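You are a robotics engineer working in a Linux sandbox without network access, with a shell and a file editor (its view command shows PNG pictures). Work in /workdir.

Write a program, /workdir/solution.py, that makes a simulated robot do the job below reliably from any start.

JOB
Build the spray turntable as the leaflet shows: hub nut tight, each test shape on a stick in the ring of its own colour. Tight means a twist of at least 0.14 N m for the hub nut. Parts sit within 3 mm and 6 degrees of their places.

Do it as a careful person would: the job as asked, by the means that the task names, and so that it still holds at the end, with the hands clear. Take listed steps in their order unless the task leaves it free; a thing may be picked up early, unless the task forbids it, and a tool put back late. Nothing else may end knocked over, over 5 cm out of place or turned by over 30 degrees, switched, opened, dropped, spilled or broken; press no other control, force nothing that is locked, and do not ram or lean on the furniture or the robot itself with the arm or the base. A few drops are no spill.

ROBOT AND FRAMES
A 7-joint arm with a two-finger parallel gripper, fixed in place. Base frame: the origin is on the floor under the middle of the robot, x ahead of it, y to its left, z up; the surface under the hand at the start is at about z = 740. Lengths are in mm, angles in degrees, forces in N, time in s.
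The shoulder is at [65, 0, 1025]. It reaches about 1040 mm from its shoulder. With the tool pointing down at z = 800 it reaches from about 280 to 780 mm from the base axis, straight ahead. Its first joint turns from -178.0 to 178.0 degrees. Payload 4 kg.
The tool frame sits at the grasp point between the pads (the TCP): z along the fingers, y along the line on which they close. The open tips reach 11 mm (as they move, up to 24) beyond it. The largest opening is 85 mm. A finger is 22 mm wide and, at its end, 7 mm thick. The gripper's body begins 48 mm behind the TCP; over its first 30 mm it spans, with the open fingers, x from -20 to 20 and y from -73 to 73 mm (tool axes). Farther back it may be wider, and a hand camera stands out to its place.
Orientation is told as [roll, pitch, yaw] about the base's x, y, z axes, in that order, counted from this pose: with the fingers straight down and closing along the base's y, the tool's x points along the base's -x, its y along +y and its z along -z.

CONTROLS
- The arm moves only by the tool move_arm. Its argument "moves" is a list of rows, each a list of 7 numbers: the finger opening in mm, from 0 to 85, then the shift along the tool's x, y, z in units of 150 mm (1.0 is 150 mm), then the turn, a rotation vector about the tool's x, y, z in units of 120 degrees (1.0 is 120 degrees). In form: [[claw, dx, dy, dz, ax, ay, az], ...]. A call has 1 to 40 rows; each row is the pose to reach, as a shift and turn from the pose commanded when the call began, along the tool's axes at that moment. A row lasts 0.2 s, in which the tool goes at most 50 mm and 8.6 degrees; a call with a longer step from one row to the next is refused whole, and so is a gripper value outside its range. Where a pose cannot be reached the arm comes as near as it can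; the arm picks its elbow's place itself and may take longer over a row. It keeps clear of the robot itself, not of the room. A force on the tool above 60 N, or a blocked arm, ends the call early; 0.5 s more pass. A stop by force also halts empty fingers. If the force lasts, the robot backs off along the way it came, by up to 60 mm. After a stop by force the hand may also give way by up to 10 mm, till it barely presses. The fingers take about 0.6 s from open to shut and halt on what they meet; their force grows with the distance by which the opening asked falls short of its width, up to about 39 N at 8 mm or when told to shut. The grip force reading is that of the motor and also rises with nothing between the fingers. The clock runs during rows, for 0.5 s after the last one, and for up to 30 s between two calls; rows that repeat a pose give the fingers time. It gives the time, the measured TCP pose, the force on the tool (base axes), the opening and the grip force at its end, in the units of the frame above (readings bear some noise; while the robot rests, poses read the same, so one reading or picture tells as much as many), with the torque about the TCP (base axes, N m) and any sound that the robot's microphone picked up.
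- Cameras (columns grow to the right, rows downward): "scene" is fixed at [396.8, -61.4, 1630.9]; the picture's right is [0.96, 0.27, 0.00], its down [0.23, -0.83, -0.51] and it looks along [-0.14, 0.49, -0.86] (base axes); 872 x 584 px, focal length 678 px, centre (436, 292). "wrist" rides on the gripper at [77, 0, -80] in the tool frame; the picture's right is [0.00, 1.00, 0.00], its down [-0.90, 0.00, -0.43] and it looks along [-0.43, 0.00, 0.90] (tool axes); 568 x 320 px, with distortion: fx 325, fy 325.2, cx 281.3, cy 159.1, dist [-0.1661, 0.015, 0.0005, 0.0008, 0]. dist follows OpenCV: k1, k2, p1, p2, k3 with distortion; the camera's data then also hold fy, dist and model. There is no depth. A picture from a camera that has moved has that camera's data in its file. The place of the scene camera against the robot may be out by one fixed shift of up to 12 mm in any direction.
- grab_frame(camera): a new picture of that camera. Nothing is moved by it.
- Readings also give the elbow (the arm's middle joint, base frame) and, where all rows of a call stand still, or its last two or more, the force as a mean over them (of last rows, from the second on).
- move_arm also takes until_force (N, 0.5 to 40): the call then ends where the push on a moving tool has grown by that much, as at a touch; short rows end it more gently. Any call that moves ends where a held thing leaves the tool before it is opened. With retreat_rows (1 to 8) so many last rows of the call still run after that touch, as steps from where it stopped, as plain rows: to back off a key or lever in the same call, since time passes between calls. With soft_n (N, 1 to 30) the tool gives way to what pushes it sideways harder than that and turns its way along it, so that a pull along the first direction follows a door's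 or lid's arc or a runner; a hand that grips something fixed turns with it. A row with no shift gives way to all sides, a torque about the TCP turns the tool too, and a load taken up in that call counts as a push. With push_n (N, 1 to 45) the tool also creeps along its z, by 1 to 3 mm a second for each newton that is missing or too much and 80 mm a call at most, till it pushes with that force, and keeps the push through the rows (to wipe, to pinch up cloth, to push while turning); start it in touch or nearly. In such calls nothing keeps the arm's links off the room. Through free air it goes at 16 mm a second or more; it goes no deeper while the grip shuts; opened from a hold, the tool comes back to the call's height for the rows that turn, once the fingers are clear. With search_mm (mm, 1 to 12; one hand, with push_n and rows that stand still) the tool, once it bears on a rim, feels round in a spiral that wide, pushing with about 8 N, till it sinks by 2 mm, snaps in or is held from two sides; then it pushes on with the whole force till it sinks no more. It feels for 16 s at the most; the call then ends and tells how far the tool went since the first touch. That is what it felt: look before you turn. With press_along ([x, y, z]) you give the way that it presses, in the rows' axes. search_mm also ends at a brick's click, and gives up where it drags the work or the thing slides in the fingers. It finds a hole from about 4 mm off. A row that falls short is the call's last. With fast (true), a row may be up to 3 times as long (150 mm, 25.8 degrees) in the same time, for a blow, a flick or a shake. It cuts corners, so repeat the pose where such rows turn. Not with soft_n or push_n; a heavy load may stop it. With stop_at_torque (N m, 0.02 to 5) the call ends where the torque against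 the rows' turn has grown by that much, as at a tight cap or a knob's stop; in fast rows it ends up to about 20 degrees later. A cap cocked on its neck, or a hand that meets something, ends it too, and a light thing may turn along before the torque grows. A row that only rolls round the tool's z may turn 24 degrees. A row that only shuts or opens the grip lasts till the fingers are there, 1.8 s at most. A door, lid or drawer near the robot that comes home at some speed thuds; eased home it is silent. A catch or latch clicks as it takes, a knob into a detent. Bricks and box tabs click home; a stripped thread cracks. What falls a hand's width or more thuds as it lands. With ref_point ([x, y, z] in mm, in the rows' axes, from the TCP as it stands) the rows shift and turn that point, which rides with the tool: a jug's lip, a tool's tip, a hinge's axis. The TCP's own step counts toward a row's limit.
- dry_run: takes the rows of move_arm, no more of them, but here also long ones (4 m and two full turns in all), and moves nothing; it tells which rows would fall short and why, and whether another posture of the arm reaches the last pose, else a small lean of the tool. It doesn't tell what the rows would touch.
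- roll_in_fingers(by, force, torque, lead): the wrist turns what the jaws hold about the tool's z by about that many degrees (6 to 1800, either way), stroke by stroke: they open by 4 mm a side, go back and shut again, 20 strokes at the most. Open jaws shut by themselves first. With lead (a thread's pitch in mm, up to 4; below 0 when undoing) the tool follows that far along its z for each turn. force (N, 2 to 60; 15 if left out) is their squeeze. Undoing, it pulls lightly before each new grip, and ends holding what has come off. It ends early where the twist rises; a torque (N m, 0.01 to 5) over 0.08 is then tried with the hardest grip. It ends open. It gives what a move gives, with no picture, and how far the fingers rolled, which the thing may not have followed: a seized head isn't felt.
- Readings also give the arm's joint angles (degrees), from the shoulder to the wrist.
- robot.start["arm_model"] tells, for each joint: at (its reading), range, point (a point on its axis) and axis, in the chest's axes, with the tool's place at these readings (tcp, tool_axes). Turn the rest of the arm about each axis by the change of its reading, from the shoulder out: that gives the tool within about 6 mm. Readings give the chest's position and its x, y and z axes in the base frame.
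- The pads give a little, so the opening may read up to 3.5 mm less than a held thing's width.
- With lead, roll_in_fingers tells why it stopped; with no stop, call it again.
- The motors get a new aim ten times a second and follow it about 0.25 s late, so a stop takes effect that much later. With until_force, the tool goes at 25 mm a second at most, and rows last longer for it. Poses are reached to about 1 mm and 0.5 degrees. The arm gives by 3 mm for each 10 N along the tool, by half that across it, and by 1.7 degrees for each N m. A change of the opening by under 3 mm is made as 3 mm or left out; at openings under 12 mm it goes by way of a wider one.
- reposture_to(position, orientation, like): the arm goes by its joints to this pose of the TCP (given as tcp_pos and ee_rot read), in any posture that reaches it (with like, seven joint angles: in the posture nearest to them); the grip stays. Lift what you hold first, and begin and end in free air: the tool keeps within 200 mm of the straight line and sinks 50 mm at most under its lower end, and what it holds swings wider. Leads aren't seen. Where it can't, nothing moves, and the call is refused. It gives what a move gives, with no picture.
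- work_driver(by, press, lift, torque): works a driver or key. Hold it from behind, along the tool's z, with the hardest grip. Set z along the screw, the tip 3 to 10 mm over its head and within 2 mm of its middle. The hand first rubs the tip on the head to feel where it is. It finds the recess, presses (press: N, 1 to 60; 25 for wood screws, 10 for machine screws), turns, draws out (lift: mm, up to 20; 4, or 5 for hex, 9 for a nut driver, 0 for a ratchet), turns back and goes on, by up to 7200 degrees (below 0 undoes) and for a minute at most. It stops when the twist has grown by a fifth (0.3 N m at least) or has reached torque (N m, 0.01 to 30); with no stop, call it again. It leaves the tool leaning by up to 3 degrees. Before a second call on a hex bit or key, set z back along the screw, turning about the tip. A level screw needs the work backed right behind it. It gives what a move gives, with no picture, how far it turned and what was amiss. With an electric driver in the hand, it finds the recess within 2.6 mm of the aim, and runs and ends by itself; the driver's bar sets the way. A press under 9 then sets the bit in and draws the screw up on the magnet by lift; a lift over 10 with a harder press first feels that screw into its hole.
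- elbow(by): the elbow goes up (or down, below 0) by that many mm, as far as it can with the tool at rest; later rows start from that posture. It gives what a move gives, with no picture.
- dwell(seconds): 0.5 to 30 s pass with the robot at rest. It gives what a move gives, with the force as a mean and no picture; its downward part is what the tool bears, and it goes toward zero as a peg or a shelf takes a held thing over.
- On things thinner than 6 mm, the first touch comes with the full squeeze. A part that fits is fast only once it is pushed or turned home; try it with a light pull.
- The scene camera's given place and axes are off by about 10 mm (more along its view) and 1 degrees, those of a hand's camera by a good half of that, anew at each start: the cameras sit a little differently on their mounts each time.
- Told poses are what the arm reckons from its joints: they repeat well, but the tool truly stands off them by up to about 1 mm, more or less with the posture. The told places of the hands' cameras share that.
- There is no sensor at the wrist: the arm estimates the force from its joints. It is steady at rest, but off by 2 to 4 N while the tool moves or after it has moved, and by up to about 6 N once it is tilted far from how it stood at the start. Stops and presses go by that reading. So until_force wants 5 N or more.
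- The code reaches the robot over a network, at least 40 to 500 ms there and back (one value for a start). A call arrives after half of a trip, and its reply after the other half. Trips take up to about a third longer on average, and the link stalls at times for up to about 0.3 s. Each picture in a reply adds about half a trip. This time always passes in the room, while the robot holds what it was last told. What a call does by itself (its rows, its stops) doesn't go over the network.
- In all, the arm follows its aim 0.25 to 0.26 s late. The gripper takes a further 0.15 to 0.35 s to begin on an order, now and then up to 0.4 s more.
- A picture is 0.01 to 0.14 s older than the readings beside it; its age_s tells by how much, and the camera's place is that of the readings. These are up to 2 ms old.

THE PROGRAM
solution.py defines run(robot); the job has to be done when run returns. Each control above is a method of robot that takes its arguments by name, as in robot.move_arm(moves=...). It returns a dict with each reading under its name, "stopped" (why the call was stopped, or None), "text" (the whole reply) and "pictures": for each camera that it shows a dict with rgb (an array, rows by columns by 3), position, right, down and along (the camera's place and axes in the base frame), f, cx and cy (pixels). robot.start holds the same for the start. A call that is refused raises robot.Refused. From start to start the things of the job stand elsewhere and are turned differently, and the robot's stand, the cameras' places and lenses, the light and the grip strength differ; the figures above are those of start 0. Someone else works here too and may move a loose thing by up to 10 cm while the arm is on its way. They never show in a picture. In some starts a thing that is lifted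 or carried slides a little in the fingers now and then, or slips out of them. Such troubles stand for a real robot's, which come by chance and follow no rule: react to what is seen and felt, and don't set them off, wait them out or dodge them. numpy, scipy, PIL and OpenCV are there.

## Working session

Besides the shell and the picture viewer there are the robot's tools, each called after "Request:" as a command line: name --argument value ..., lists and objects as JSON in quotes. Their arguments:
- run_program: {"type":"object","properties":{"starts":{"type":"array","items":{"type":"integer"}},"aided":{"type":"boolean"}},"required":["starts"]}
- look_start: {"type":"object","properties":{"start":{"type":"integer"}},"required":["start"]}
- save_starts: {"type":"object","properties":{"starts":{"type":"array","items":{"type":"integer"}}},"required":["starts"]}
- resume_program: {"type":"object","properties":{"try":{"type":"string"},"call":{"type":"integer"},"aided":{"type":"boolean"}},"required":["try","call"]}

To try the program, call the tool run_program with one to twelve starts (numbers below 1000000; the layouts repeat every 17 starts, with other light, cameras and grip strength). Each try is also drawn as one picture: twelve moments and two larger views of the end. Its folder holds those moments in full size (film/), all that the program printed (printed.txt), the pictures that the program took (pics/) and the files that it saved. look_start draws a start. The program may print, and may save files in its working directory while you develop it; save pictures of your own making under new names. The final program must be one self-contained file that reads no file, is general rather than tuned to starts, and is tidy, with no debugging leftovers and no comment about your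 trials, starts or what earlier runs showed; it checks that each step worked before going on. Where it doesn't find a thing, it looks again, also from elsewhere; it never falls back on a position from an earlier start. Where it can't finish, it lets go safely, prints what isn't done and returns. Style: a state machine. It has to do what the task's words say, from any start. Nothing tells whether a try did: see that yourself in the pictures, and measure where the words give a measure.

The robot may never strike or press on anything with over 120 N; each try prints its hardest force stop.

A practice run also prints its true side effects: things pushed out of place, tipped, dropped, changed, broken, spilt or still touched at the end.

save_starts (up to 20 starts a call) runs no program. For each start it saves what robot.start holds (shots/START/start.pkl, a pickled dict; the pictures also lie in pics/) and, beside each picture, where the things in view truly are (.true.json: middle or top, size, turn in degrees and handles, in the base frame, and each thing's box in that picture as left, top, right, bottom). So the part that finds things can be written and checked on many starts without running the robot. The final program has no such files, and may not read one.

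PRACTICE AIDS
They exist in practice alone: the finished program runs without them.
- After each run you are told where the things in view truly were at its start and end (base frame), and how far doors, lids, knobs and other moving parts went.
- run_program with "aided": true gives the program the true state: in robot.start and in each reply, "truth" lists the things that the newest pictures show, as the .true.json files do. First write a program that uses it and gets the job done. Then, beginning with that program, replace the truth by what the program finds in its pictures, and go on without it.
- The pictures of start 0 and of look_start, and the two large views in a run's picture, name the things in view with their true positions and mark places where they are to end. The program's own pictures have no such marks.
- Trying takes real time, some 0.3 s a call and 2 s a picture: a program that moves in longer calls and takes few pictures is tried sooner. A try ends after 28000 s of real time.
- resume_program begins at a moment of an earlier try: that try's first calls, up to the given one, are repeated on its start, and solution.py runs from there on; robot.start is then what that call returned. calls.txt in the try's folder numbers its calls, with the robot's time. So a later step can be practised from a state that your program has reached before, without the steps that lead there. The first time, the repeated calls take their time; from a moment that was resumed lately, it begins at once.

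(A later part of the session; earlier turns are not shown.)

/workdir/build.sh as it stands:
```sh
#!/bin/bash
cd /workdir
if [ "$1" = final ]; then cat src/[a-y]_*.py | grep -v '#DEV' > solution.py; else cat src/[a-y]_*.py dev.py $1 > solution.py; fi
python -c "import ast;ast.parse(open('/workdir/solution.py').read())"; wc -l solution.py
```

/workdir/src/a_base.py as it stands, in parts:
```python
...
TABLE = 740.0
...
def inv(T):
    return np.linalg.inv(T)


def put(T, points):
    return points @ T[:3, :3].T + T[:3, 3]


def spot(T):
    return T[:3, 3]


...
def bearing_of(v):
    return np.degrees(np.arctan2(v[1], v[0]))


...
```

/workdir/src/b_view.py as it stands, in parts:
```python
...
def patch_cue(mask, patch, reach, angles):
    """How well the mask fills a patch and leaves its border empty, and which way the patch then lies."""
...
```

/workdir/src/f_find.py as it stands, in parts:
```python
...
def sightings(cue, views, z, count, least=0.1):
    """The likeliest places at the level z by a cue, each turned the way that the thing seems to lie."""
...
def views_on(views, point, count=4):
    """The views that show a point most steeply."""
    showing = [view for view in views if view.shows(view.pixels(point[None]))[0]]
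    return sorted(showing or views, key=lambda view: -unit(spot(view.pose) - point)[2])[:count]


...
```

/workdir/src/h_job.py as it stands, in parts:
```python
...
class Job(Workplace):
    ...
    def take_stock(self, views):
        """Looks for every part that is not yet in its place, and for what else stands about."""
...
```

```bash
cd /workdir && cat src/f_find.py src/g_cell.py
```

```text
# ---------------------------------------------------------------- finding things

def find_foot(view):
    """Where the dark foot stands on the brown board, or None."""
    cell = 5
    points = level_grid(np.eye(4), (-900, -900), (1300, 1300), BOARD_TOP + 6, cell)
    rgb, seen = view.sample(points)
    wood, light = brown(rgb) * seen, rgb.mean(-1)
    around = ring_mean(wood, 82, 125, cell)
    surround = ring_mean(wood * light, 82, 125, cell) / (around + 1e-3)
    darker = ramp(ring_mean(light, 15, 60, cell) / (surround + 1), 0.9, 0.7)
    score = around * darker * ring_mean(seen * (1 - wood), 15, 60, cell) * (norm(points[..., :2]) < 950)
    if score.max() < 0.45:
        return None
    return points.reshape(-1, 3)[score.argmax()] - 6 * Z


def board_frame(views, foot):
    """The frame of the board that lies under the foot, with x to the right and y away from the robot."""
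    def cover(frame):
        samples = [view.sample(level_grid(frame, -BOARD_HALF, BOARD_HALF, BOARD_TOP, 12)) for view in views]
        return sum(np.sum(seen * (brown(rgb) - 0.2)) for rgb, seen in samples)

    return max((shift(foot) @ turn((bearing_of(foot) - 90 + a) * Z) @ shift(-10 * Y) for a in range(-75, 76)), key=cover)


def learn_colours(view, board):
    rgb, seen = view.sample(level_grid(board, (-300, -160), (300, 150), BOARD_TOP, 6))
    wood = rgb[seen & (brown(rgb) > 0.5)]
    if len(wood) > 100:
        view.camera.gains = view.camera.gains * BOARD_COLOUR / np.median(wood, 0)


def sightings(cue, views, z, count, least=0.1):
    """The likeliest places at the level z by a cue, each turned the way that the thing seems to lie."""
    found = []
    for view in views:
        points, rgb, steep = view.plan(z)
        score, angle = cue(rgb)
        score, angle = np.float32(score * steep), np.broadcast_to(angle, score.shape)
        peaks = (score == cv2.dilate(score, np.ones((21, 21)))) & (score > least)
        found += zip(score[peaks], points[peaks], angle[peaks])
    places = []
    for _, point, angle in sorted(found, key=lambda f: -f[0]):
        if len(places) < count and all(norm(point - spot(T)) > 20 for T in places):
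            places.append(shift(point) @ turn(angle * Z))
    return places


def rested(kind, T, place, level):
    """The part in the attitude T with its middle over a place and its lowest point on a level."""
    T = shift((place - put(T, kind.middle)) * (1, 1, 0)) @ T
    return shift((level - put(T, kind.points)[:, 2].min()) * Z) @ T


def resting_poses(kind, place, level):
    attitudes = [turn(yaw * Z) @ turn(roll * X) for roll in kind.rests
                 for yaw in ((0, 180) if not kind.round else (90, 270) if roll else (0,))]
    return [rested(kind, place @ T, spot(place), level) for T in attitudes]


def views_on(views, point, count=4):
    """The views that show a point most steeply."""
    showing = [view for view in views if view.shows(view.pixels(point[None]))[0]]
    return sorted(showing or views, key=lambda view: -unit(spot(view.pose) - point)[2])[:count]


def find_part(kind, views, level):
    """The pose of a part that lies on a level somewhere in the views, or None."""
    found = [(0.72, None)]
    for place in sightings(kind.cue, views, level + 12, 3):
        near = views_on(views, spot(place))
        T = best_fit(kind, near, resting_poses(kind, place, level), (8, 8, 8, 10, 10, 10))
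        found.append((agreement(kind, near, T) - 0.15 / len(near), T))
    return max(found, key=lambda f: f[0])[1]


def leaflet_cue(rgb, yaw):
    def bottom(x, y, grown):
        return (np.abs(x) < 210 + grown) & (y > -grown) & (y < 12)

    return patch_cue(np.log(np.clip(rgb.min(-1), 90, 220)), bottom, 222, yaw + np.arange(-12, 12.1, 1.5))


def leaflet_solids(frame, half_width):
    """A sheet that stands on the frame's x axis and leans back toward its y."""
    return [put(frame, box((-half_width, 0.57 * z, 0), (half_width, 0.57 * z + 200, z + 8))) for z in range(0, 270, 8)]


def find_clutter(views, board, known):
    """Points on top of whatever stands round the board: every place where no view shows the bare table."""
    points = level_grid(board, (-900, -185), (900, 900), TABLE + 3, 3)
    bare = Relief(spot(board), known, margin=14).under(points.reshape(-1, 3)).reshape(points.shape[:2]) > TABLE
    for view in views:
        rgb, seen = view.sample(points)
        bare |= binary_opening(seen & (vividness(rgb) < 0.22) & (np.abs(rgb.mean(-1) - 125) < 55), np.ones((4, 4)))
    return points[binary_opening(~bare, np.ones((3, 3)))] + 75 * Z


# ---------------------------------------------------------------- the workplace

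@dataclass(eq=False)
class Part:
    name: str
    kind: Kind
    colour: str = None
    pose: np.ndarray = None
    done: bool = False
    tries: int = 0

    def solids(self):
        return [] if self.pose is None else [put(self.pose, solid) for solid in self.kind.solids]

    def middle(self):
        return put(self.pose, self.kind.middle)


SEAT_HEIGHTS = {BEARING: 17.0, PLATTER: 29.0, WASHER: 66.5, NUT: 70.0}
HOLE_DEPTH, SHAPE_ON_STICK = 13.5, 66.5


class Workplace:
    """What is known of the things on the table, and the arm's ways of looking and moving among them."""

    def __init__(self, robot):
        self.robot, self.arm = robot, Arm(robot)
        self.scene, self.wrist = Camera("scene"), Camera("wrist")
        self.foot = Part("foot", FOOT)
        self.bearing, self.platter = Part("thrust bearing", BEARING), Part("platter", PLATTER)
        self.washer, self.nut = Part("washer", WASHER), Part("hub nut", NUT)
        self.sticks = {colour: Part(f"stick for the {colour} ring", STICK, colour) for colour in RINGS}
        self.shapes = {colour: Part(f"{colour} shape", SHAPES[colour], colour) for colour in RINGS}
        self.parts = [self.bearing, self.platter, self.washer, self.nut, *self.sticks.values(), *self.shapes.values()]
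        self.board = self.leaflet = self.clutter = None
        self.load = self.held = None

    def seat(self, part):
        """Where a part belongs, given where its carrier stands now."""
        if part.kind in SEAT_HEIGHTS:
            return shift(spot(self.foot.pose) + SEAT_HEIGHTS[part.kind] * Z)
        ring = RINGS[part.colour]
        hole = self.platter.pose @ shift(ring - HOLE_DEPTH * Z)
        return hole if part.kind is STICK else hole @ shift(SHAPE_ON_STICK * Z) @ turn((bearing_of(ring) + 90) * Z)

    def is_at(self, part, pose, distance, angle):
        off = angle_between(part.pose[:3, 2], pose[:3, 2]) if part.kind.round else norm(turn_of(inv(pose) @ part.pose))
        return norm(part.middle() - put(pose, part.kind.middle)) < distance and off < angle

    def fixed_solids(self):
        leaflet = leaflet_solids(self.board @ shift((0, 185, -6)), 340) if self.leaflet is None else leaflet_solids(self.leaflet, 215)
        return [put(self.board, solid) for solid in BOARD.solids + FIXTURES] + leaflet

    def relief(self, margin, without=None, plus=()):
        solids = self.fixed_solids() + list(plus)
        if self.clutter is None:
            return Relief(spot(self.board), solids + [box((-2000, -2000, TABLE), (2000, 2000, TABLE + 88))], margin=margin)
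        solids += [put(self.foot.pose, solid) for solid in FOOT.solids + SPINDLE]
        solids += [solid for part in self.parts if part not in (without, self.load) for solid in part.solids()]
        return Relief(spot(self.board), solids, self.clutter, margin)

    def moving_points(self):
        hand = hand_points(self.arm.width)
        return hand if self.load is None else np.vstack([hand, put(self.held, self.load.kind.bulk)])

    def go(self, choices, clearance=0.0):
        """Moves to the first of the poses that has a safe way to it, and returns it; None if there is none."""
        points, tight, wide = self.moving_points(), self.relief(3), self.relief(12)
        for pose in choices:
            if reachable(pose) and (not clearance or wide.gap(put(pose, points)) > clearance):
                way = route(self.arm.aim, pose, points, tight, wide)
                if way:
                    require(self.arm.follow(way), "the arm was stopped on its way")
                    return pose
        return None

    def snap(self, camera=None):
        camera = camera or self.wrist
        reply = self.robot.grab_frame(camera=camera.name)
        view = View(camera, reply["pictures"][camera.name], self.arm.tool, self.arm.width)
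        dev_view(view, reply)  #DEV
        return view

    def look_down(self, u, v, distance=390):
        """A view from high above a place on the board, or none if the arm cannot get there."""
        target, yaw = put(self.board, np.array([u, v, 0.0])), bearing_of(self.board[:2, 1]) - 180
        poses = [view_pose(target, heading(bearing_of(target - SHOULDER), -lean), distance, yaw) for lean in range(0, 49, 6)]
        return [] if self.go(poses, 20) is None else [self.snap()]

    def look_round(self, target, distance=190, count=3):
        """Close views of a place, from directions as different as the arm's reach allows."""
        yaw = bearing_of(target - SHOULDER) - 180
        poses = [view_pose(target, heading(azimuth, lean), distance + more, yaw + turned) for more, azimuth, lean, turned
                 in product((0, 50), range(0, 360, 30), (20, 38), (0, 45, -45, 90, -90))]
        views = []

        def cost(tool):
            way = spot(tool @ WRIST_CAMERA) - target
            novelty = min([55] + [angle_between(way, spot(view.pose) - target) for view in views])
            return 0.5 * strain(tool) + 0.4 * norm(way) + 0.03 * norm(turn_of(inv(self.arm.aim) @ tool)) - novelty

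        while len(views) < count and self.go(sorted(poses, key=cost), 12) is not None:
            views.append(self.snap())
        require(len(views) > 1, "the camera cannot get near")
        return views

    def mask(self, views, part, level=None):
        """Hides the other parts that may stand in front of this one."""
        level = part.middle()[2] - 5 if level is None else level
        solids = [solid for other in self.parts if other is not part and other.pose is not None
                  and (other.middle()[2] > level or other is self.load) for solid in other.solids()]
        for view in views:
            view.hide(solids)

    def measure(self, part, views, starts=(), freedom=(6, 6, 6, 10, 10, 10), least=0.5):
        """Updates a part's pose if every view shows it near where it was, and tells whether they do."""
        self.mask(views, part)
        pose = best_fit(part.kind, views, [part.pose, *starts], freedom)
        scores = [agreement(part.kind, [view], pose) for view in views]
        dev_measure(self, part, views, pose, scores)  #DEV
        if min(scores) < least:
            return False
        part.pose = pose
        return True

    def free_spot(self, part):
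        """A clear place on the board where the hand can work easily."""
        places = level_grid(self.board, 40 - BOARD_HALF, BOARD_HALF - 40, BOARD_TOP, 10).reshape(-1, 3)
        places = places[np.argsort(np.abs(norm((places - SHOULDER)[:, :2]) - 470) + 0.3 * norm(places - spot(self.foot.pose)))]
        for room in (50, 30, 12):
            clear = self.relief(part.kind.radius + room, part).under(places) < BOARD_TOP + 2
            if clear.any():
                return places[clear][0]
        raise Trouble("there is no room on the board")
```

```bash
cd /workdir && cat src/h_job.py; cat dev.py
```

```text
# ---------------------------------------------------------------- the job

class Job(Workplace):
    """The state machine. Each state is a method that returns the next state; Trouble leads to recover."""
    MOST_TRIES = 9
    SURVEY = [(u, 100) for u in (-390, -130, 130, 390)] + [(u, -70) for u in (390, 130, -130, -390)]

    def __init__(self, robot):
        super().__init__(robot)
        self.part = self.plan = self.views = self.first_sight = None
        self.seating = self.nut_tight = False
        self.surveys = self.troubles = 0

    def run(self):
        state = self.orient
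        while state:
            dev_state(self, state)  #DEV
            try:
                state = state()
            except (Trouble, self.robot.Refused) as trouble:
                print(f"{self.part.name if self.part else 'Start'}: {trouble}")
                dev_log('TROUBLE', trouble)  #DEV
                self.troubles += 1
                state = None if state == self.finish else self.recover if self.troubles < 30 else self.finish
        missing = [part.name for part in self.parts if not part.done]
        print("Not done: " + ", ".join(missing) if missing else "The turntable is built.")

    # ---- finding things

    def orient(self):
        """Finds the board with the scene camera, moving the arm aside if it is in the way."""
        view = self.snap(self.scene)
        foot = find_foot(view)
        if foot is None:
            aside = turn((40 if bearing_of(spot(self.arm.aim)) < 60 else -70) * Z) @ raised(self.arm.aim, 1100)
            self.arm.follow(between(self.arm.aim, raised(self.arm.aim, 1100)) + between(raised(self.arm.aim, 1100), aside))
            raise Trouble("the foot is not in sight")
        self.board = board_frame([view], foot)
        return self.survey

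    def survey(self):
        """Views the foot from all sides and the table from above; these views also calibrate the wrist camera."""
        views = self.look_down(0, 0, 400)
        foot = find_foot(views[0]) if views else None
        require(foot is not None, "the wrist camera does not see the foot")
        self.board = moved_to(self.board, foot) @ shift(-10 * Y)
        learn_colours(views[0], self.board)
        views[0].refresh()
        out = bearing_of(foot - SHOULDER)
        for azimuth, lean, distance in ((0, 25, 300), (80, 25, 230), (80, -10, 280), (-80, -10, 280), (-80, 25, 230)):
            poses = [view_pose(foot + 8 * Z, heading(out + azimuth, lean - less), distance, out + azimuth - 180) for less in (0, 10, 20)]
            if self.go(poses, 10) is not None:
                views.append(self.snap())
        above = [view for place in self.SURVEY for view in self.look_down(*place)]
        self.foot.pose = calibrate(views + views_on(above, foot, 6), shift(foot))
        for view in views + above:
            view.refresh()
        self.board = fit(BOARD, above, board_frame(above, spot(self.foot.pose)), (10, 10, 0, 0, 0, 4), (15, 8, 4, 3))
        require(min(agreement(FOOT, views, self.foot.pose), agreement(BOARD, above, self.board)) > 0.55, "the views do not agree")
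        cue = partial(leaflet_cue, yaw=bearing_of(self.board[:2, 0]))
        self.leaflet = next(iter(sightings(cue, views_on(above, put(self.board, 210 * Y), 3), TABLE, 1, 0.15)), None)
        self.take_stock(above + views[:1])
        return self.choose

    def take_stock(self, views):
        """Looks for every part that is not yet in its place, and for what else stands about."""
        loose = [part for part in [self.platter] + self.parts if not part.done]
        holes = [self.board @ hole for hole in RACK_HOLES]
        for part in loose:
            part.pose = None
        for part in dict.fromkeys(loose):
            self.mask(views, part, TABLE)
            while part.kind is STICK and part.pose is None and holes:
                near = views_on(views, spot(holes[0]) + 40 * Z)
                pose = fit(STICK, near, holes.pop(0), (2, 2, 0, 2, 2, 0), (3, 2))
                part.pose = pose if agreement(STICK, near, pose) > 0.55 else None
            if part.pose is None:
                part.pose = find_part(part.kind, views, BOARD_TOP)
        for view in views:
            view.hide([])
        self.clutter = find_clutter(views, self.board, self.fixed_solids() + [s for part in self.parts for s in part.solids()])
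        dev_stock(self, views)  #DEV

    def search(self):
        """Looks over the table again, each time from other places."""
        spread, forward = ((1, 0), (1.35, 45), (0.8, -55))[self.surveys % 3]
        self.surveys += 1
        self.take_stock([view for u, v in self.SURVEY for view in self.look_down(spread * u, v + forward)])
        return self.choose

    def choose(self):
        """Takes up the first step of the leaflet that is not done."""
        self.part = next((part for part in self.parts if not part.done), None)
        if self.part is None or self.part.tries >= self.MOST_TRIES:
            return self.finish
        self.part.tries += 1
        return self.search if self.part.pose is None else self.examine

    def examine(self):
        """Measures the part from close by, and for a shape the stick that is to carry it."""
        part, kind = self.part, self.part.kind
        if not kind.round and not self.on_carrier(part):
            stick = self.sticks[part.colour]
            if not self.measure(stick, self.look_round(stick.middle() + 15 * Z), freedom=(3, 3, 0.3, 4, 4, 0)):
                stick.done = False
                return self.search
        self.views = self.look_round(part.middle(), 260 if kind is PLATTER else 190)
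        place = shift(part.middle()) @ turn(bearing_of(part.pose[:2, 0]) * Z)
        others = [] if kind.round else resting_poses(kind, place, put(part.pose, kind.points)[:, 2].min())
        return self.plan_step if self.measure(part, self.views, others) else self.search

    def on_carrier(self, part):
        return self.is_at(part, self.seat(part), 22, 25)

    # ---- moving a part

    def plan_step(self):
        """Plans to seat the part or, if no grasp allows that, to stand it on the board in a better pose first."""
        part, kind = self.part, self.part.kind
        yaws = [turn(yaw * Z) for yaw in range(0, 360, 15)]
        own = part.solids()[:1] if kind is PLATTER else []
        reliefs = [self.relief(margin, part, own) for margin in (8, 3)]
        there = self.relief(3, part)

        def options():
            seat = self.seat(part)
            upright = moved_to(swing(seat[:3, 2], Z) @ seat, spot(seat) + 2.5 * Z * (kind is WASHER))
            yield True, [upright @ yaw for yaw in (yaws if kind.round else yaws[:1])]
            place = self.free_spot(part)
            for roll in (0, 53) if not kind.round and tilt_of(part.pose) > 80 else (0,):
                yield False, [rested(kind, yaw @ turn(side * roll * X), place, BOARD_TOP) for yaw in yaws for side in {1, 1 - 2 * bool(roll)}]

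        for self.seating, goals in options():
            for here in reliefs:
                self.plan = plan_move(kind, part.pose, goals, self.seating, here, there)
                if self.plan:
                    dev_plan(self)  #DEV
                    return self.pick
        raise Trouble("no grasp reaches it")

    def pick(self):
        part, grip, arm = self.part, self.plan.grip, self.arm
        arm.grip(grip.width + PLAY)
        require(self.go([backed(part.pose @ inv(self.plan.held))]) is not None, "there is no way to it")
        if not self.measure(part, self.views + [self.snap()], freedom=(2, 2, 2, 3, 3, 3), least=0.4):
            return self.search
        left = arm.feel(part.pose @ inv(self.plan.held), force=12)
        require(left < 2, "the fingers met something")
        width = arm.grip(max(0, grip.width - 12))
        dev_log('  width', width)  #DEV
        require(-4.5 < width - grip.width < 2, "the fingers did not get hold of it")
        self.load, self.held = part, self.centred(inv(arm.tool) @ part.pose)
        self.first_sight = self.sight_in_hand(self.held)
        if self.seating and not part.kind.round and self.on_carrier(part):
            return self.straighten
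        require(arm.line(shift(25 * Z) @ arm.aim, 12), "it could not be lifted")
        return self.carry

    def centred(self, held):
        """The pose in the hand once the pads have squared and centred the part."""
        across = self.plan.held[1, :3]
        hold = put(held, self.plan.grip.hold)
        return shift(hold * (1, 0, 1)) @ swing(held[:3, :3] @ across, Y) @ shift(-hold) @ held

    def sight_in_hand(self, held):
        """The pose in the hand as the wrist camera shows it, or None."""
        view, kind = self.snap(), self.load.kind
        spin = 3 * (kind is PLATTER)
        pose = fit(kind, [view], view.tool @ held, (4, 0.3, 4, 0.5, 8, 0.5 + spin), (12, 8, 5, 3, 2, 2), view.tool[:3, :3])
        dev_hand(self, view, pose, held)  #DEV
        return inv(view.tool) @ pose if agreement(kind, [view], pose) > 0.4 else None

    def carry(self):
        """Takes the part to just above its goal, and sees whether it has moved in the fingers."""
        part, arm = self.part, self.arm
        above = shift(((part.kind.entry if self.seating else 0) + 12) * Z) @ self.plan.goal
        require(self.go([above @ inv(self.held)]) is not None, "there is no way to its place")
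        require(abs(arm.width - self.plan.grip.width) < 4, "it has left the fingers")
        self.sight_in_hand(self.held)
        return self.insert if self.seating else self.set_down

    def set_down(self):
        self.arm.feel(self.plan.goal @ inv(self.held), 3)
        self.let_go()
        return self.choose

    def insert(self):
        """Lowers the part over or into its carrier; where it meets a rim, it feels round for the hole."""
        part, arm, goal = self.part, self.arm, self.plan.goal
        if part.kind is NUT:
            goal = shift(6 * Z) @ goal
        if not part.kind.round:
            pin = put(self.sticks[part.colour].pose, 78 * Z)
            goal = shift((pin - spot(goal)) * (1, 1, 0)) @ goal
        end = goal @ inv(self.held)
        arm.line(shift((arm.aim[2, 3] - end[2, 3]) * Z) @ end)
        for offset in np.vstack([0 * Z, circle(1.0, count=6), circle(2.0, count=10)]):
            if offset.any():
                arm.follow([shift(4 * Z) @ arm.aim, shift(offset + (arm.aim[2, 3] + 4 - end[2, 3]) * Z) @ end], free=False)
            left = arm.feel(shift(offset) @ end, 3)
            dev_log('  insert', offset, 'left %.1f' % left, arm.reply['wrist_force'], spot(arm.tool) - spot(shift(offset) @ end))  #DEV
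            if left < 2.2:
                return self.tighten if part.kind is NUT else self.turn_platter if part.kind is STICK else self.release
        raise Trouble("it does not go in")

    def tighten(self):
        arm, top = self.arm, self.arm.tool[2, 3]
        self.load, stops = None, 0
        for _ in range(8):
            reply = self.robot.roll_in_fingers(by=1800 if stops == 0 else 120, force=20, torque=0.28, lead=1.25)
            arm.take(reply)
            dev_log('  roll', reply['stopped'], reply.get('fingers rolled'), 'sunk %.1f' % (top - arm.tool[2, 3]))  #DEV
            stops = stops + 1 if "torque" in (reply["stopped"] or "") else 0
            if stops == 2:
                break
        arm.restart()
        arm.opening = arm.width
        self.nut_tight = stops == 2
        self.nut.pose = self.seat(self.nut)
        arm.line(backed(arm.aim))
        return self.inspect

    def wanted_yaw(self):
        """The platter's turn as in the leaflet, or the nearest one at which the hand can serve every ring."""
        for extra in sorted(range(-45, 46, 3), key=abs):
            yaw = bearing_of(self.board[:2, 0]) + extra
            rings = [put(shift(spot(self.foot.pose)) @ turn(yaw * Z), ring + 137 * Z) for ring in RINGS.values()]
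            if all(reachable(shift(p) @ turn((bearing_of(p - SHOULDER) - 180) * Z) @ DOWN) for p in rings):
                return yaw
        return bearing_of(self.platter.pose[:2, 0])

    def turn_platter(self):
        """With the first stick as a crank, turns the platter to where it is wanted."""
        arm, axis = self.arm, shift(spot(self.foot.pose))
        angle = wrap(self.wanted_yaw() - bearing_of(self.platter.pose[:2, 0]))
        if abs(angle) > 3 and not any(stick.done for stick in self.sticks.values()):
            stick = spot(arm.aim @ self.held)
            turns = [axis @ turn(a * Z) @ inv(axis) for a in np.linspace(0, angle, int(abs(angle) / 6) + 2)]
            poses = [shift(put(T, stick) - stick + 1.5 * Z) @ arm.aim for T in turns]
            if all(reachable(T) for T in poses):
                require(arm.follow(poses + [shift(-1.5 * Z) @ poses[-1]], free=False), "the platter does not turn")
                self.platter.pose = turns[-1] @ self.platter.pose
        return self.release

    def straighten(self):
        """Brings a shape that leans or is turned on its stick into its proper pose."""
        end = self.plan.goal @ inv(self.held)
        self.arm.follow([T for T in between(self.arm.aim, shift(Z) @ end, 2)] + [end], free=False)
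        return self.release

    def let_go(self):
        """Opens in two steps, so as not to jolt the part, and draws the hand back."""
        arm = self.arm
        self.load.pose, self.load = arm.tool @ self.held, None
        width = arm.width
        arm.grip(width + 4.5)
        arm.grip(min(width + PLAY + 2, 85))
        arm.line(backed(arm.aim, 10), 5)
        arm.line(backed(arm.aim, STANDOFF - 10))

    def release(self):
        self.let_go()
        return self.inspect

    # ---- checking

    def inspect(self):
        """Measures the part just seated and its carrier; after a shape, all the shapes."""
        part = self.part
        self.arm.grip(85)
        top = put(self.foot.pose, (20 if part is self.bearing else 60 if part.kind.round else 90) * Z)
        views = self.look_round(top, 220 if part is self.bearing else 250)
        if part is self.bearing:
            self.measure(self.foot, views, freedom=(5, 5, 0, 0, 0, 0))
        elif part is not self.platter:
            self.measure(self.platter, views, freedom=(3, 3, 1, 1, 1, 8), least=0.3)
        for other in [part] + [shape for shape in self.shapes.values() if shape.done]:
            seen = self.measure(other, views, least=0.35)
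            other.done = seen and self.is_at(other, self.seat(other), 2.8, 8 if other is self.bearing else 5) and (other is not self.nut or self.nut_tight)
            dev_log('  seat', other.name, other.done, other.middle() - put(self.seat(other), other.kind.middle), turn_of(inv(self.seat(other)) @ other.pose))  #DEV
        return self.choose

    def recover(self):
        """Frees the hand: what it holds is put back where it came from."""
        arm = self.arm
        arm.restart()
        if self.foot.pose is None or self.clutter is None:
            return self.orient
        load, self.load = self.load, None
        if load and abs(arm.width - self.plan.grip.width) < 4:
            self.load = load
            arm.line(shift(20 * Z) @ arm.aim)
            end = load.pose @ inv(self.held)
            if self.go([shift(25 * Z) @ end]) is not None:
                arm.feel(end, 3)
            self.let_go()
            return self.choose
        arm.grip(min(arm.width + PLAY, 85))
        arm.line(backed(arm.aim, 25))
        return self.search

    def finish(self):
        """Leaves the hand open and well above the work."""
        if self.board is not None:
            self.go([raised(self.arm.aim, z) for z in (1020, 980, 940)])
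        self.arm.grip(85)
        return None


def run(robot):
    Job(robot).run()


import pickle as _pickle, time as _time, traceback as _tb
np.set_printoptions(precision=1, suppress=True, linewidth=200)
_D = dict(truth=[], n=0, views=[], t0=_time.time())
_NAMES = {'thrust bearing': 'thrust bearing', 'platter': 'platter', 'washer': 'washer', 'hub nut': 'hub nut', 'foot': 'turntable foot'}
def dev_log(*a):
    with open('log.txt', 'a') as f: print(*a, file=f)
def dev_state(job, state):
    dev_log('[%.0f] %s %s  (view %d)' % (job.arm.reply['t'], state.__name__.upper(), job.part.name if job.part else '', _D['n']))
    _D['job'] = job
def dev_view(view, reply):
    view.index = _D['n']; _D['n'] += 1; view.truth = reply.get('truth')
    with open('views.pkl', 'ab') as f:
        _pickle.dump(dict(cam=view.camera.name, pic={k: v for k, v in reply['pictures'][view.camera.name].items() if k != 'rgb'}, png=cv2.imencode('.png', view.raw)[1], tool=view.tool, width=view.width, truth=view.truth, error=view.camera.error, gains=view.camera.gains), f)
def _truth(part, view, pose):
    if not view.truth: return ''
    name = _NAMES.get(part.name, 'holding stick' if part.kind is STICK else 'test shape'); c = put(pose, part.kind.middle)
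    ts = [t for t in view.truth if t['name'] == name]
    if not ts: return 'no truth'
    t = min(ts, key=lambda t: norm(np.array(t['centre']) - c))
    return 'err %s tilt %s yaw %s' % (c - t['centre'], t['tilt'], t['yaw'])
def dev_measure(job, part, views, pose, scores):
    dev_log('  measure', part.name, put(pose, part.kind.middle), 'tilt %.1f yaw %.1f' % (tilt_of(pose), bearing_of(pose[:2, 0])), ' '.join('%.2f' % s for s in scores), _truth(part, views[-1], pose))
    with open('fits.pkl', 'ab') as f: _pickle.dump(('measure', part.name, [v.index for v in views], pose), f)
def dev_hand(job, view, pose, held):
    kind = job.load.kind; seen = inv(view.tool) @ pose
    dev_log('  hand', put(seen, kind.middle) - put(held, kind.middle), turn_of(seen @ inv(held)), 'ag %.2f w %.1f' % (agreement(kind, [view], pose), view.width), _truth(job.load, view, view.tool @ held))
    with open('fits.pkl', 'ab') as f: _pickle.dump(('hand', job.load.name, [view.index], pose), f)
def dev_plan(job):
    p = job.plan; a, b = job.part.pose @ inv(p.held), p.goal @ inv(p.held)
    dev_log('  plan', 'seat' if job.seating else 'stage %s tilt %.0f' % (spot(p.goal), tilt_of(p.goal)), 'w', p.grip.width, 'lean %.0f > %.0f' % (180 - tilt_of(a), 180 - tilt_of(b)), 'hold', put(p.held, p.grip.hold) - (tip_reach(p.grip.width) - 8) * Z)
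def dev_stock(job, views):
    dev_log('  stock', 'cam', job.wrist.error, 'foot', spot(job.foot.pose), 'leaflet', None if job.leaflet is None else spot(inv(job.board) @ job.leaflet), 'missing', [p.name for p in job.parts if p.pose is None])
    G = level_grid(job.board, (-750, -250), (750, 400), 0, 2)
    cv2.imwrite('relief.png', np.uint8(np.clip((job.relief(3).under(G.reshape(-1, 3)).reshape(G.shape[:2]) - 740) * 2.5, 0, 255))[::-1])
_run = run
def run(robot):
    try:
        _run(robot)
    except Exception:
        dev_log(_tb.format_exc()); print(_tb.format_exc()[-600:])
    dev_log('real %.0f s' % (_time.time() - _D['t0']))
```

```bash
cd /workdir && cat lib.py sv.py tplan.py t9.py pr.sh; ls runs; df -h . | tail -1; nproc; free -g
```

```text
import glob,pickle,json,sys,time
exec(compile(''.join(open(f).read() for f in sorted(glob.glob('/workdir/src/[a-y]_*.py'))),'main','exec'))
np.set_printoptions(precision=2,suppress=True,linewidth=200)
def load(f): return pickle.load(open(f,'rb'))
FOOT_AT={0:(218,501,-45),1:(147,571,-45),2:(608,300,-90),3:(324,536,-45),4:(608,350,-90),5:(253,536,-45),6:(359,571,-45),7:(289,571,-45),8:(147,571,-45),9:(289,501,-45),10:(324,536,-45),11:(508,350,-90),12:(608,300,-90),13:(324,536,-45),14:(253,536,-45),15:(253,536,-45),16:(182,536,-45)}
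def truth0(s): return json.load(open(f'/workdir/shots/{s}/pics/000_scene.true.json'))['things']
def session(s,run=None):
    f=sorted(glob.glob(f'/workdir/runs/{run or "*"}_start{s}/log.pkl'))[0 if run is None else -1]; L=load(f); cams={n:Camera(n) for n in('scene','wrist')}
    for l in L:
        l['pic']['rgb']=cv2.imdecode(l['pic']['rgb'],1); l['view']=View(cams[l['cam']],l['pic'],l['tool'],l['width'])
    return L,cams
def mont(out,ims,cols,scale=1):
    ims=[np.clip(i,0,255).astype(np.uint8) for i in ims]; ims=[np.dstack([i]*3) if i.ndim==2 else i for i in ims]
    ims=[cv2.resize(i,None,fx=scale,fy=scale,interpolation=cv2.INTER_CUBIC if scale>1 else cv2.INTER_AREA) for i in ims]
    h=max(i.shape[0] for i in ims);w=max(i.shape[1] for i in ims); M=np.zeros(((len(ims)+cols-1)//cols*h,cols*w,3),np.uint8)
    for k,i in enumerate(ims): M[k//cols*h:k//cols*h+i.shape[0],k%cols*w:k%cols*w+i.shape[1]]=i
    cv2.imwrite(out,M[...,::-1])
def prep(s,run='016'):
    L,c=session(s,run); hi=[l['view'] for l in L if l['tag']=='high'][0]; board=board_frame([hi],find_foot(hi)); learn_colours(hi,board)
    for l in L: l['view'].refresh()
    cal=[l['view'] for l in L if l['tag'] in('cal','high','survey')]; foot=calibrate(cal,shift(spot(board)))
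    for l in L: l['view'].refresh()
    return L,c,board,foot,cal
def draw(view,T,kind,zoom=3,half=50,reach=2.5):
    c=view.pixels(put(T,kind.points.mean(0))); o=np.round(c-half); M=np.float32([[zoom,0,-o[0]*zoom],[0,zoom,-o[1]*zoom]])
    im=cv2.warpAffine(np.clip(view.rgb,0,255),M,(int(2*half*zoom),)*2,flags=cv2.INTER_CUBIC).clip(0,255).astype(np.uint8).copy()
    if reach:
      for ch,pts,px,n in outline(view,T,kind,3):
        for p in px: cv2.circle(im,tuple(np.int32(np.round((p-o)*zoom))),1,(255,0,255),-1)
    return im
def stream(f):
    out=[]
    with open(f,'rb') as h:
        while True:
            try: out.append(pickle.load(h))
            except EOFError: return out
def runviews(run,idx=None):
    R=stream(f'/workdir/runs/{run}/views.pkl'); cam=Camera('wrist',R[-1]['error'],R[-1]['gains']); V={}
    for i,r in enumerate(R):
        if idx is None or i in idx:
            V[i]=View(cam if r['cam']=='wrist' else Camera('scene'),dict(r['pic'],rgb=cv2.imdecode(r['png'],1)),r['tool'],r['width']); V[i].truth=r['truth']
    return V
KINDS={'foot':FOOT,'thrust bearing':BEARING,'platter':PLATTER,'washer':WASHER,'hub nut':NUT,**{f'{c} shape':SHAPES[c] for c in RINGS},**{f'stick for the {c} ring':STICK for c in RINGS}}
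"""sv.py run i j k.. : shows views with the outlines fitted in them"""
from lib import *
import os
run=sys.argv[1]; idx=[]
for a in sys.argv[2:]:
    idx+=list(range(int(a.split('-')[0]),int(a.split('-')[-1])+1))
V=runviews(run,idx); F=stream(f'runs/{run}/fits.pkl') if os.path.exists(f'runs/{run}/fits.pkl') else []; ims=[]
for i in idx:
    v=V[i]; im=np.clip(v.rgb,0,255).astype(np.uint8).copy()
    for what,name,ii,T in F:
        if i in ii:
            for ch,pts,px,n in outline(v,T,KINDS[name],5):
                for p in np.int32(np.round(px)): cv2.circle(im,tuple(p),1,(255,0,255),-1)
    cv2.putText(im,str(i),(5,22),0,0.7,(255,255,0),2); ims.append(im)
mont('v/a.png',ims,min(len(ims),2 if len(ims)<5 else 3),1 if len(ims)<5 else 0.75)
from t4 import *
import lib,types,os
G=lib.__dict__
for n in ('dev_log','dev_plan','dev_stock','dev_measure'): G[n]=lambda *a:None
class Fake:
    Refused=KeyError
    def __init__(s,st): s.start=load(f'shots/{st}/start.pkl')
for s in map(int,sys.argv[1:]):
    L,c,board,foot=quick(s); V=[l['view'] for l in L if l['tag'] in('survey','high')]
    job=Job(Fake(s)); job.foot.pose=foot; job.board=fit(BOARD,V,board_frame(V,spot(foot)),(10,10,0,0,0,4),(15,8,4,3))
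    lf=[t for l in L for t in l['truth'] if 'leaflet' in t['name']]; lf=min(lf,key=lambda t:norm(np.array(t['centre'])-put(job.board,300*Y)))
    job.leaflet=shift([*lf['centre'][:2],TABLE])@turn(lf['yaw']*Z)@shift(-76*Y)
    job.take_stock(V); job.clutter=job.clutter[(np.abs(put(inv(job.board),job.clutter)[:,0])>500)&(put(inv(job.board),job.clutter)[:,1]>0)]
    out=[]
    for part in job.parts:
        if part.pose is None: out.append(part.name+' MISSING'); part.pose=job.seat(part); continue
        tags={l['tag'] for l in L if l['tag'][-1].isdigit()}; tag=min(tags,key=lambda t:norm(np.array(t.split()[-2:],float)-part.middle()[:2]))
        if part.kind is not STICK:
            place=shift(part.middle())@turn(bearing_of(part.pose[:2,0])*Z)
            job.measure(part,[l['view'] for l in L if l['tag']==tag][:2],[] if part.kind.round else resting_poses(part.kind,place,744))
        job.part=part; o=part.name[:6]+'(%.0f)'%tilt_of(part.pose); t0=time.time()
        for k in range(4):
            try: job.plan_step()
            except Trouble as e:
                o+=' FAIL'
                if os.environ.get('DBG'):
                    here=job.relief(3,part); print(part.name,part.middle(),norm((part.middle()-SHOULDER)[:2]))
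                    for grip,tool in grasps(part.kind,part.pose,False):
                        pts=hand_points(grip.width,grip.width+PLAY); g=here.gap(put(tool,pts)); t2=shift(max(0,1-g)*Z)@tool; q=put(tool,pts); w=pts[(q[:,2]-here.under(q)).argmin()]
                        if reachable(tool): print(grip.width,'lean %.0f rel %.0f gap %.1f'%(180-tilt_of(tool),180-tilt_of(inv(tool)@part.pose),g),w,'camz %.0f'%(tool[2,0]*100),'cov',covered(grip,inv(t2)@part.pose),[int(reachable(T)) for T in (t2,backed(t2),shift(25*Z)@t2)])
                break
            p=job.plan; a,b=part.pose@inv(p.held),p.goal@inv(p.held); o+=' %s%d:%.0f>%.0f'%('S' if job.seating else 'stage',p.grip.width,180-tilt_of(a),180-tilt_of(b))
            job.load,job.held=part,p.held; job.arm.width=p.grip.width
            if not route(shift(25*Z)@a,shift(((part.kind.entry if job.seating else 0)+12)*Z)@b,job.moving_points(),job.relief(3),job.relief(12)): o+='NOROUTE'
            job.load=None; part.pose=p.goal
            if job.seating: break
        if time.time()-t0>4: o+=' %.0fs'%(time.time()-t0)
        if part is job.platter: part.pose=shift(spot(part.pose))@turn(job.wanted_yaw()*Z); o+=' yaw%+.0f'%(job.wanted_yaw()-bearing_of(job.board[:2,0]))
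        out.append(o)
    print(s,' | '.join(out))
from t4 import *
ims=[]
for s in PREP:
    L,c,board,foot=quick(s); V=[l['view'] for l in L if l['tag'] in('survey','high')]; t0=time.time()
    B=fit(BOARD,V,moved_to(board,spot(foot))@shift(-10*Y),(10,10,0,0,0,4),(25,15,8,4,3))
    found={}
    for n,kind in [('platter',PLATTER),('bearing',BEARING),('washer',WASHER),('nut',NUT)]+list(SHAPES.items()):
        for v in V: v.hide([put(T,x) for k,T in found.values() for x in k.solids])
        r=[]
        for p in sightings(kind.cue,V,758,3):
            vs=views_on(V,spot(p)); T=best_fit(kind,vs,resting_poses(kind,p,BOARD_TOP+(8 if n=='washer' else -2)),(8,8,5,10,10,10)); r.append((agreement(kind,vs,T),T,len(vs)))
        pass
        if r: found[n]=(kind,max(r,key=lambda x:x[0])[1])
    for v in V: v.hide([])

    lf=sightings(partial(leaflet_cue,yaw=bearing_of(B[:2,0])),V[:1]+V[2:4],TABLE,1,0.4)
    tl=[t for l in L for t in l['truth'] if 'leaflet' in t['name']]
    print('   leaflet',[(spot(inv(B)@T),bearing_of(T[:2,0])) for T in lf],tl[0]['yaw'] if tl else None,'%.1fs'%(time.time()-t0))
    known=[put(B,BOARD.points)]+[put(T,x) for k,T in found.values() for x in k.solids]+(leaflet_solids(lf[0],212) if lf else [])
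    cl=find_clutter(V,B,known); R=Relief(spot(B),known,cl,3)
    G=level_grid(B,(-750,-250),(750,400),0,2); ims.append(((R.under(G.reshape(-1,3)).reshape(G.shape[:2])-740)*2.5)[::-1])
mont('v/a.png',ims,2)
#!/bin/bash
# compact view of a printed.txt
sed -E 's/\| joint angles: \[[^]]*\]//; s/\| mean force: \[[^]]*\]//; s/wrist_force/F/; s/tcp_pos/p/; s/grasp_force/g/; s/; the commanded pose now.*//; s/  +/ /g' "$1" | grep -v '^settled' | cut -c1-${2:-260}
007_start9
008_start9
009_start9
010_start9
011_start9
012_start9
013_start9
016_start1
016_start11
016_start14
016_start2
016_start4
016_start6
016_start8
016_start9
018_start0
019_start0
019_start9
/dev/vda        252G  2.0G   80G   3% /
2
               total        used        free      shared  buff/cache   available
Mem:               3           0           3           0           0           3
Swap:              0           0           0
```

View /workdir/start0/pics/000_scene.png

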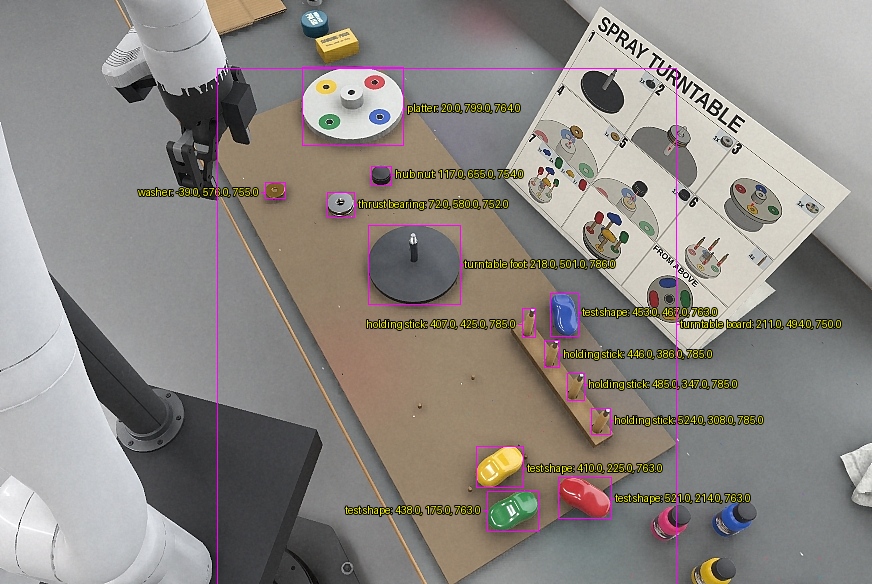

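```bash
cd /workdir && python - <<'E'
import re
p='src/f_find.py'; s=open(p).read()
old=s[s.index('def leaflet_cue'):s.index('def leaflet_solids')]
new='''def find_leaflet(views, board):
    """The frame of the leaflet's bottom edge behind the board, or None."""
    def bottom(x, y, grown):
        return (np.abs(x) < 210 + grown) & (y > -grown) & (y < 12)

    def cue(rgb):
        return patch_cue(np.log(np.clip(rgb.min(-1), 90, 220)), bottom, 222, bearing_of(board[:2, 0]) + np.arange(-12, 12.1, 1.5))

    places = sightings(cue, views_on(views, put(board, 210 * Y), 3), TABLE, 12, 0.15)
    return next((T for T in places if 180 < spot(inv(board) @ T)[1] < 400), None)


'''
s=s.replace(old,new); open(p,'w').write(s)
p='src/h_job.py'; s=open(p).read()
old=s[s.index('        cue = partial(leaflet_cue'):s.index('        self.take_stock(above')]
s=s.replace(old,'        self.leaflet = find_leaflet(above, self.board)\n'); open(p,'w').write(s)
E
./build.sh
```

```text
1395 solution.py
```

Request:
run_program --starts '[0,3]' --aided true

```text
start 0: the program ran to its end; ended at 1610 s after 630 calls; force stops 0; side effects: none; picture: runs/020_start0/film.png
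truly, at the start (base frame, mm): thrust bearing middle [72.0, 580.0, 752.0], turned 160.0 degrees; platter middle [20.0, 799.0, 764.0], turned -157.0 degrees; washer middle [-39.0, 576.0, 755.0], turned -45.0 degrees; holding stick middle [407.0, 425.0, 785.0], turned -45.0 degrees; test shape middle [521.0, 214.0, 763.0], turned -15.0 degrees; holding stick middle [446.0, 386.0, 785.0], turned -45.0 degrees; test shape middle [410.0, 225.0, 763.0], turned 50.0 degrees; holding stick middle [485.0, 347.0, 785.0], turned -45.0 degrees; test shape middle [438.0, 175.0, 763.0], turned -139.0 degrees; holding stick middle [524.0, 308.0, 785.0], turned -45.0 degrees; test shape middle [453.0, 467.0, 763.0], turned -67.0 degrees; hub nut middle [117.0, 655.0, 754.0], turned -51.0 degrees; turntable foot middle [218.0, 501.0, 786.0], turned -45.0 degrees; turntable board middle [211.0, 494.0, 750.0], turned -45.0 degrees
truly, at the end (base frame, mm): platter middle [218.0, 501.0, 793.0], turned -44.0 degrees; washer middle [218.0, 500.0, 814.0], turned 117.0 degrees; holding stick middle [279.0, 502.0, 820.0], turned -17.0 degrees; test shape middle [153.0, 500.0, 860.0], turned -89.0 degrees; holding stick middle [216.0, 563.0, 817.0], turned -14.0 degrees; test shape middle [203.0, 439.0, 861.0], turned 1.0 degrees; holding stick middle [155.0, 500.0, 815.0], turned -13.0 degrees; test shape middle [277.0, 502.0, 864.0], turned 91.0 degrees; holding stick middle [213.0, 439.0, 817.0], turned 1.0 degrees; test shape middle [214.0, 563.0, 862.0], turned -179.0 degrees; hub nut middle [218.0, 501.0, 824.0], turned -65.0 degrees; turntable board middle [211.0, 494.0, 750.0], turned -45.0 degrees; turntable leaflet middle [534.0, 659.0, 873.0], turned -38.0 degrees
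Not done: yellow shape

start 3: the program ran to its end; ended at 1676 s after 703 calls; force stops 0; side effects: none; picture: runs/020_start3/film.png
truly, at the start (base frame, mm): thrust bearing middle [177.0, 499.0, 752.0], turned -136.0 degrees; platter middle [225.0, 690.0, 764.0], turned -137.0 degrees; washer middle [67.0, 612.0, 755.0], turned -45.0 degrees; holding stick middle [513.0, 460.0, 785.0], turned -45.0 degrees; test shape middle [427.0, 305.0, 763.0], turned -121.0 degrees; holding stick middle [552.0, 421.0, 785.0], turned -45.0 degrees; test shape middle [590.0, 195.0, 757.0], turned -16.0 degrees; holding stick middle [591.0, 382.0, 785.0], turned -45.0 degrees; test shape middle [612.0, 457.0, 763.0], turned -57.0 degrees; holding stick middle [630.0, 343.0, 785.0], turned -45.0 degrees; test shape middle [334.0, 359.0, 763.0], turned -117.0 degrees; hub nut middle [60.0, 774.0, 754.0], turned -84.0 degrees
truly, at the end (base frame, mm): platter middle [324.0, 536.0, 793.0], turned -42.0 degrees; washer middle [324.0, 535.0, 814.0], turned -160.0 degrees; holding stick middle [385.0, 539.0, 820.0], turned -23.0 degrees; test shape middle [260.0, 533.0, 860.0], turned -87.0 degrees; holding stick middle [320.0, 598.0, 818.0], turned -26.0 degrees; test shape middle [317.0, 473.0, 862.0], turned 3.0 degrees; holding stick middle [261.0, 533.0, 815.0], turned 2.0 degrees; test shape middle [383.0, 538.0, 864.0], turned 92.0 degrees; holding stick middle [323.0, 474.0, 817.0], turned -14.0 degrees; test shape middle [319.0, 598.0, 862.0], turned -177.0 degrees; hub nut middle [324.0, 536.0, 824.0], turned -115.0 degrees; turntable foot middle [324.0, 536.0, 786.0], turned -45.0 degrees; turntable board middle [317.0, 529.0, 750.0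], turned -45.0 degrees; turntable leaflet middle [528.0, 813.0, 873.0], turned -56.0 degrees
truly, parts that move: brown carton right bottom flap turns from 90 (shut) to 0 (open) degrees: -0 at the start, -0 to -0 on the way, -0 at the end; brown carton right wall turns from 90 (shut) to 0 (open) degrees: 2 at the start, 2 to 2 on the way, 2 at the end
Not done: yellow shape
```

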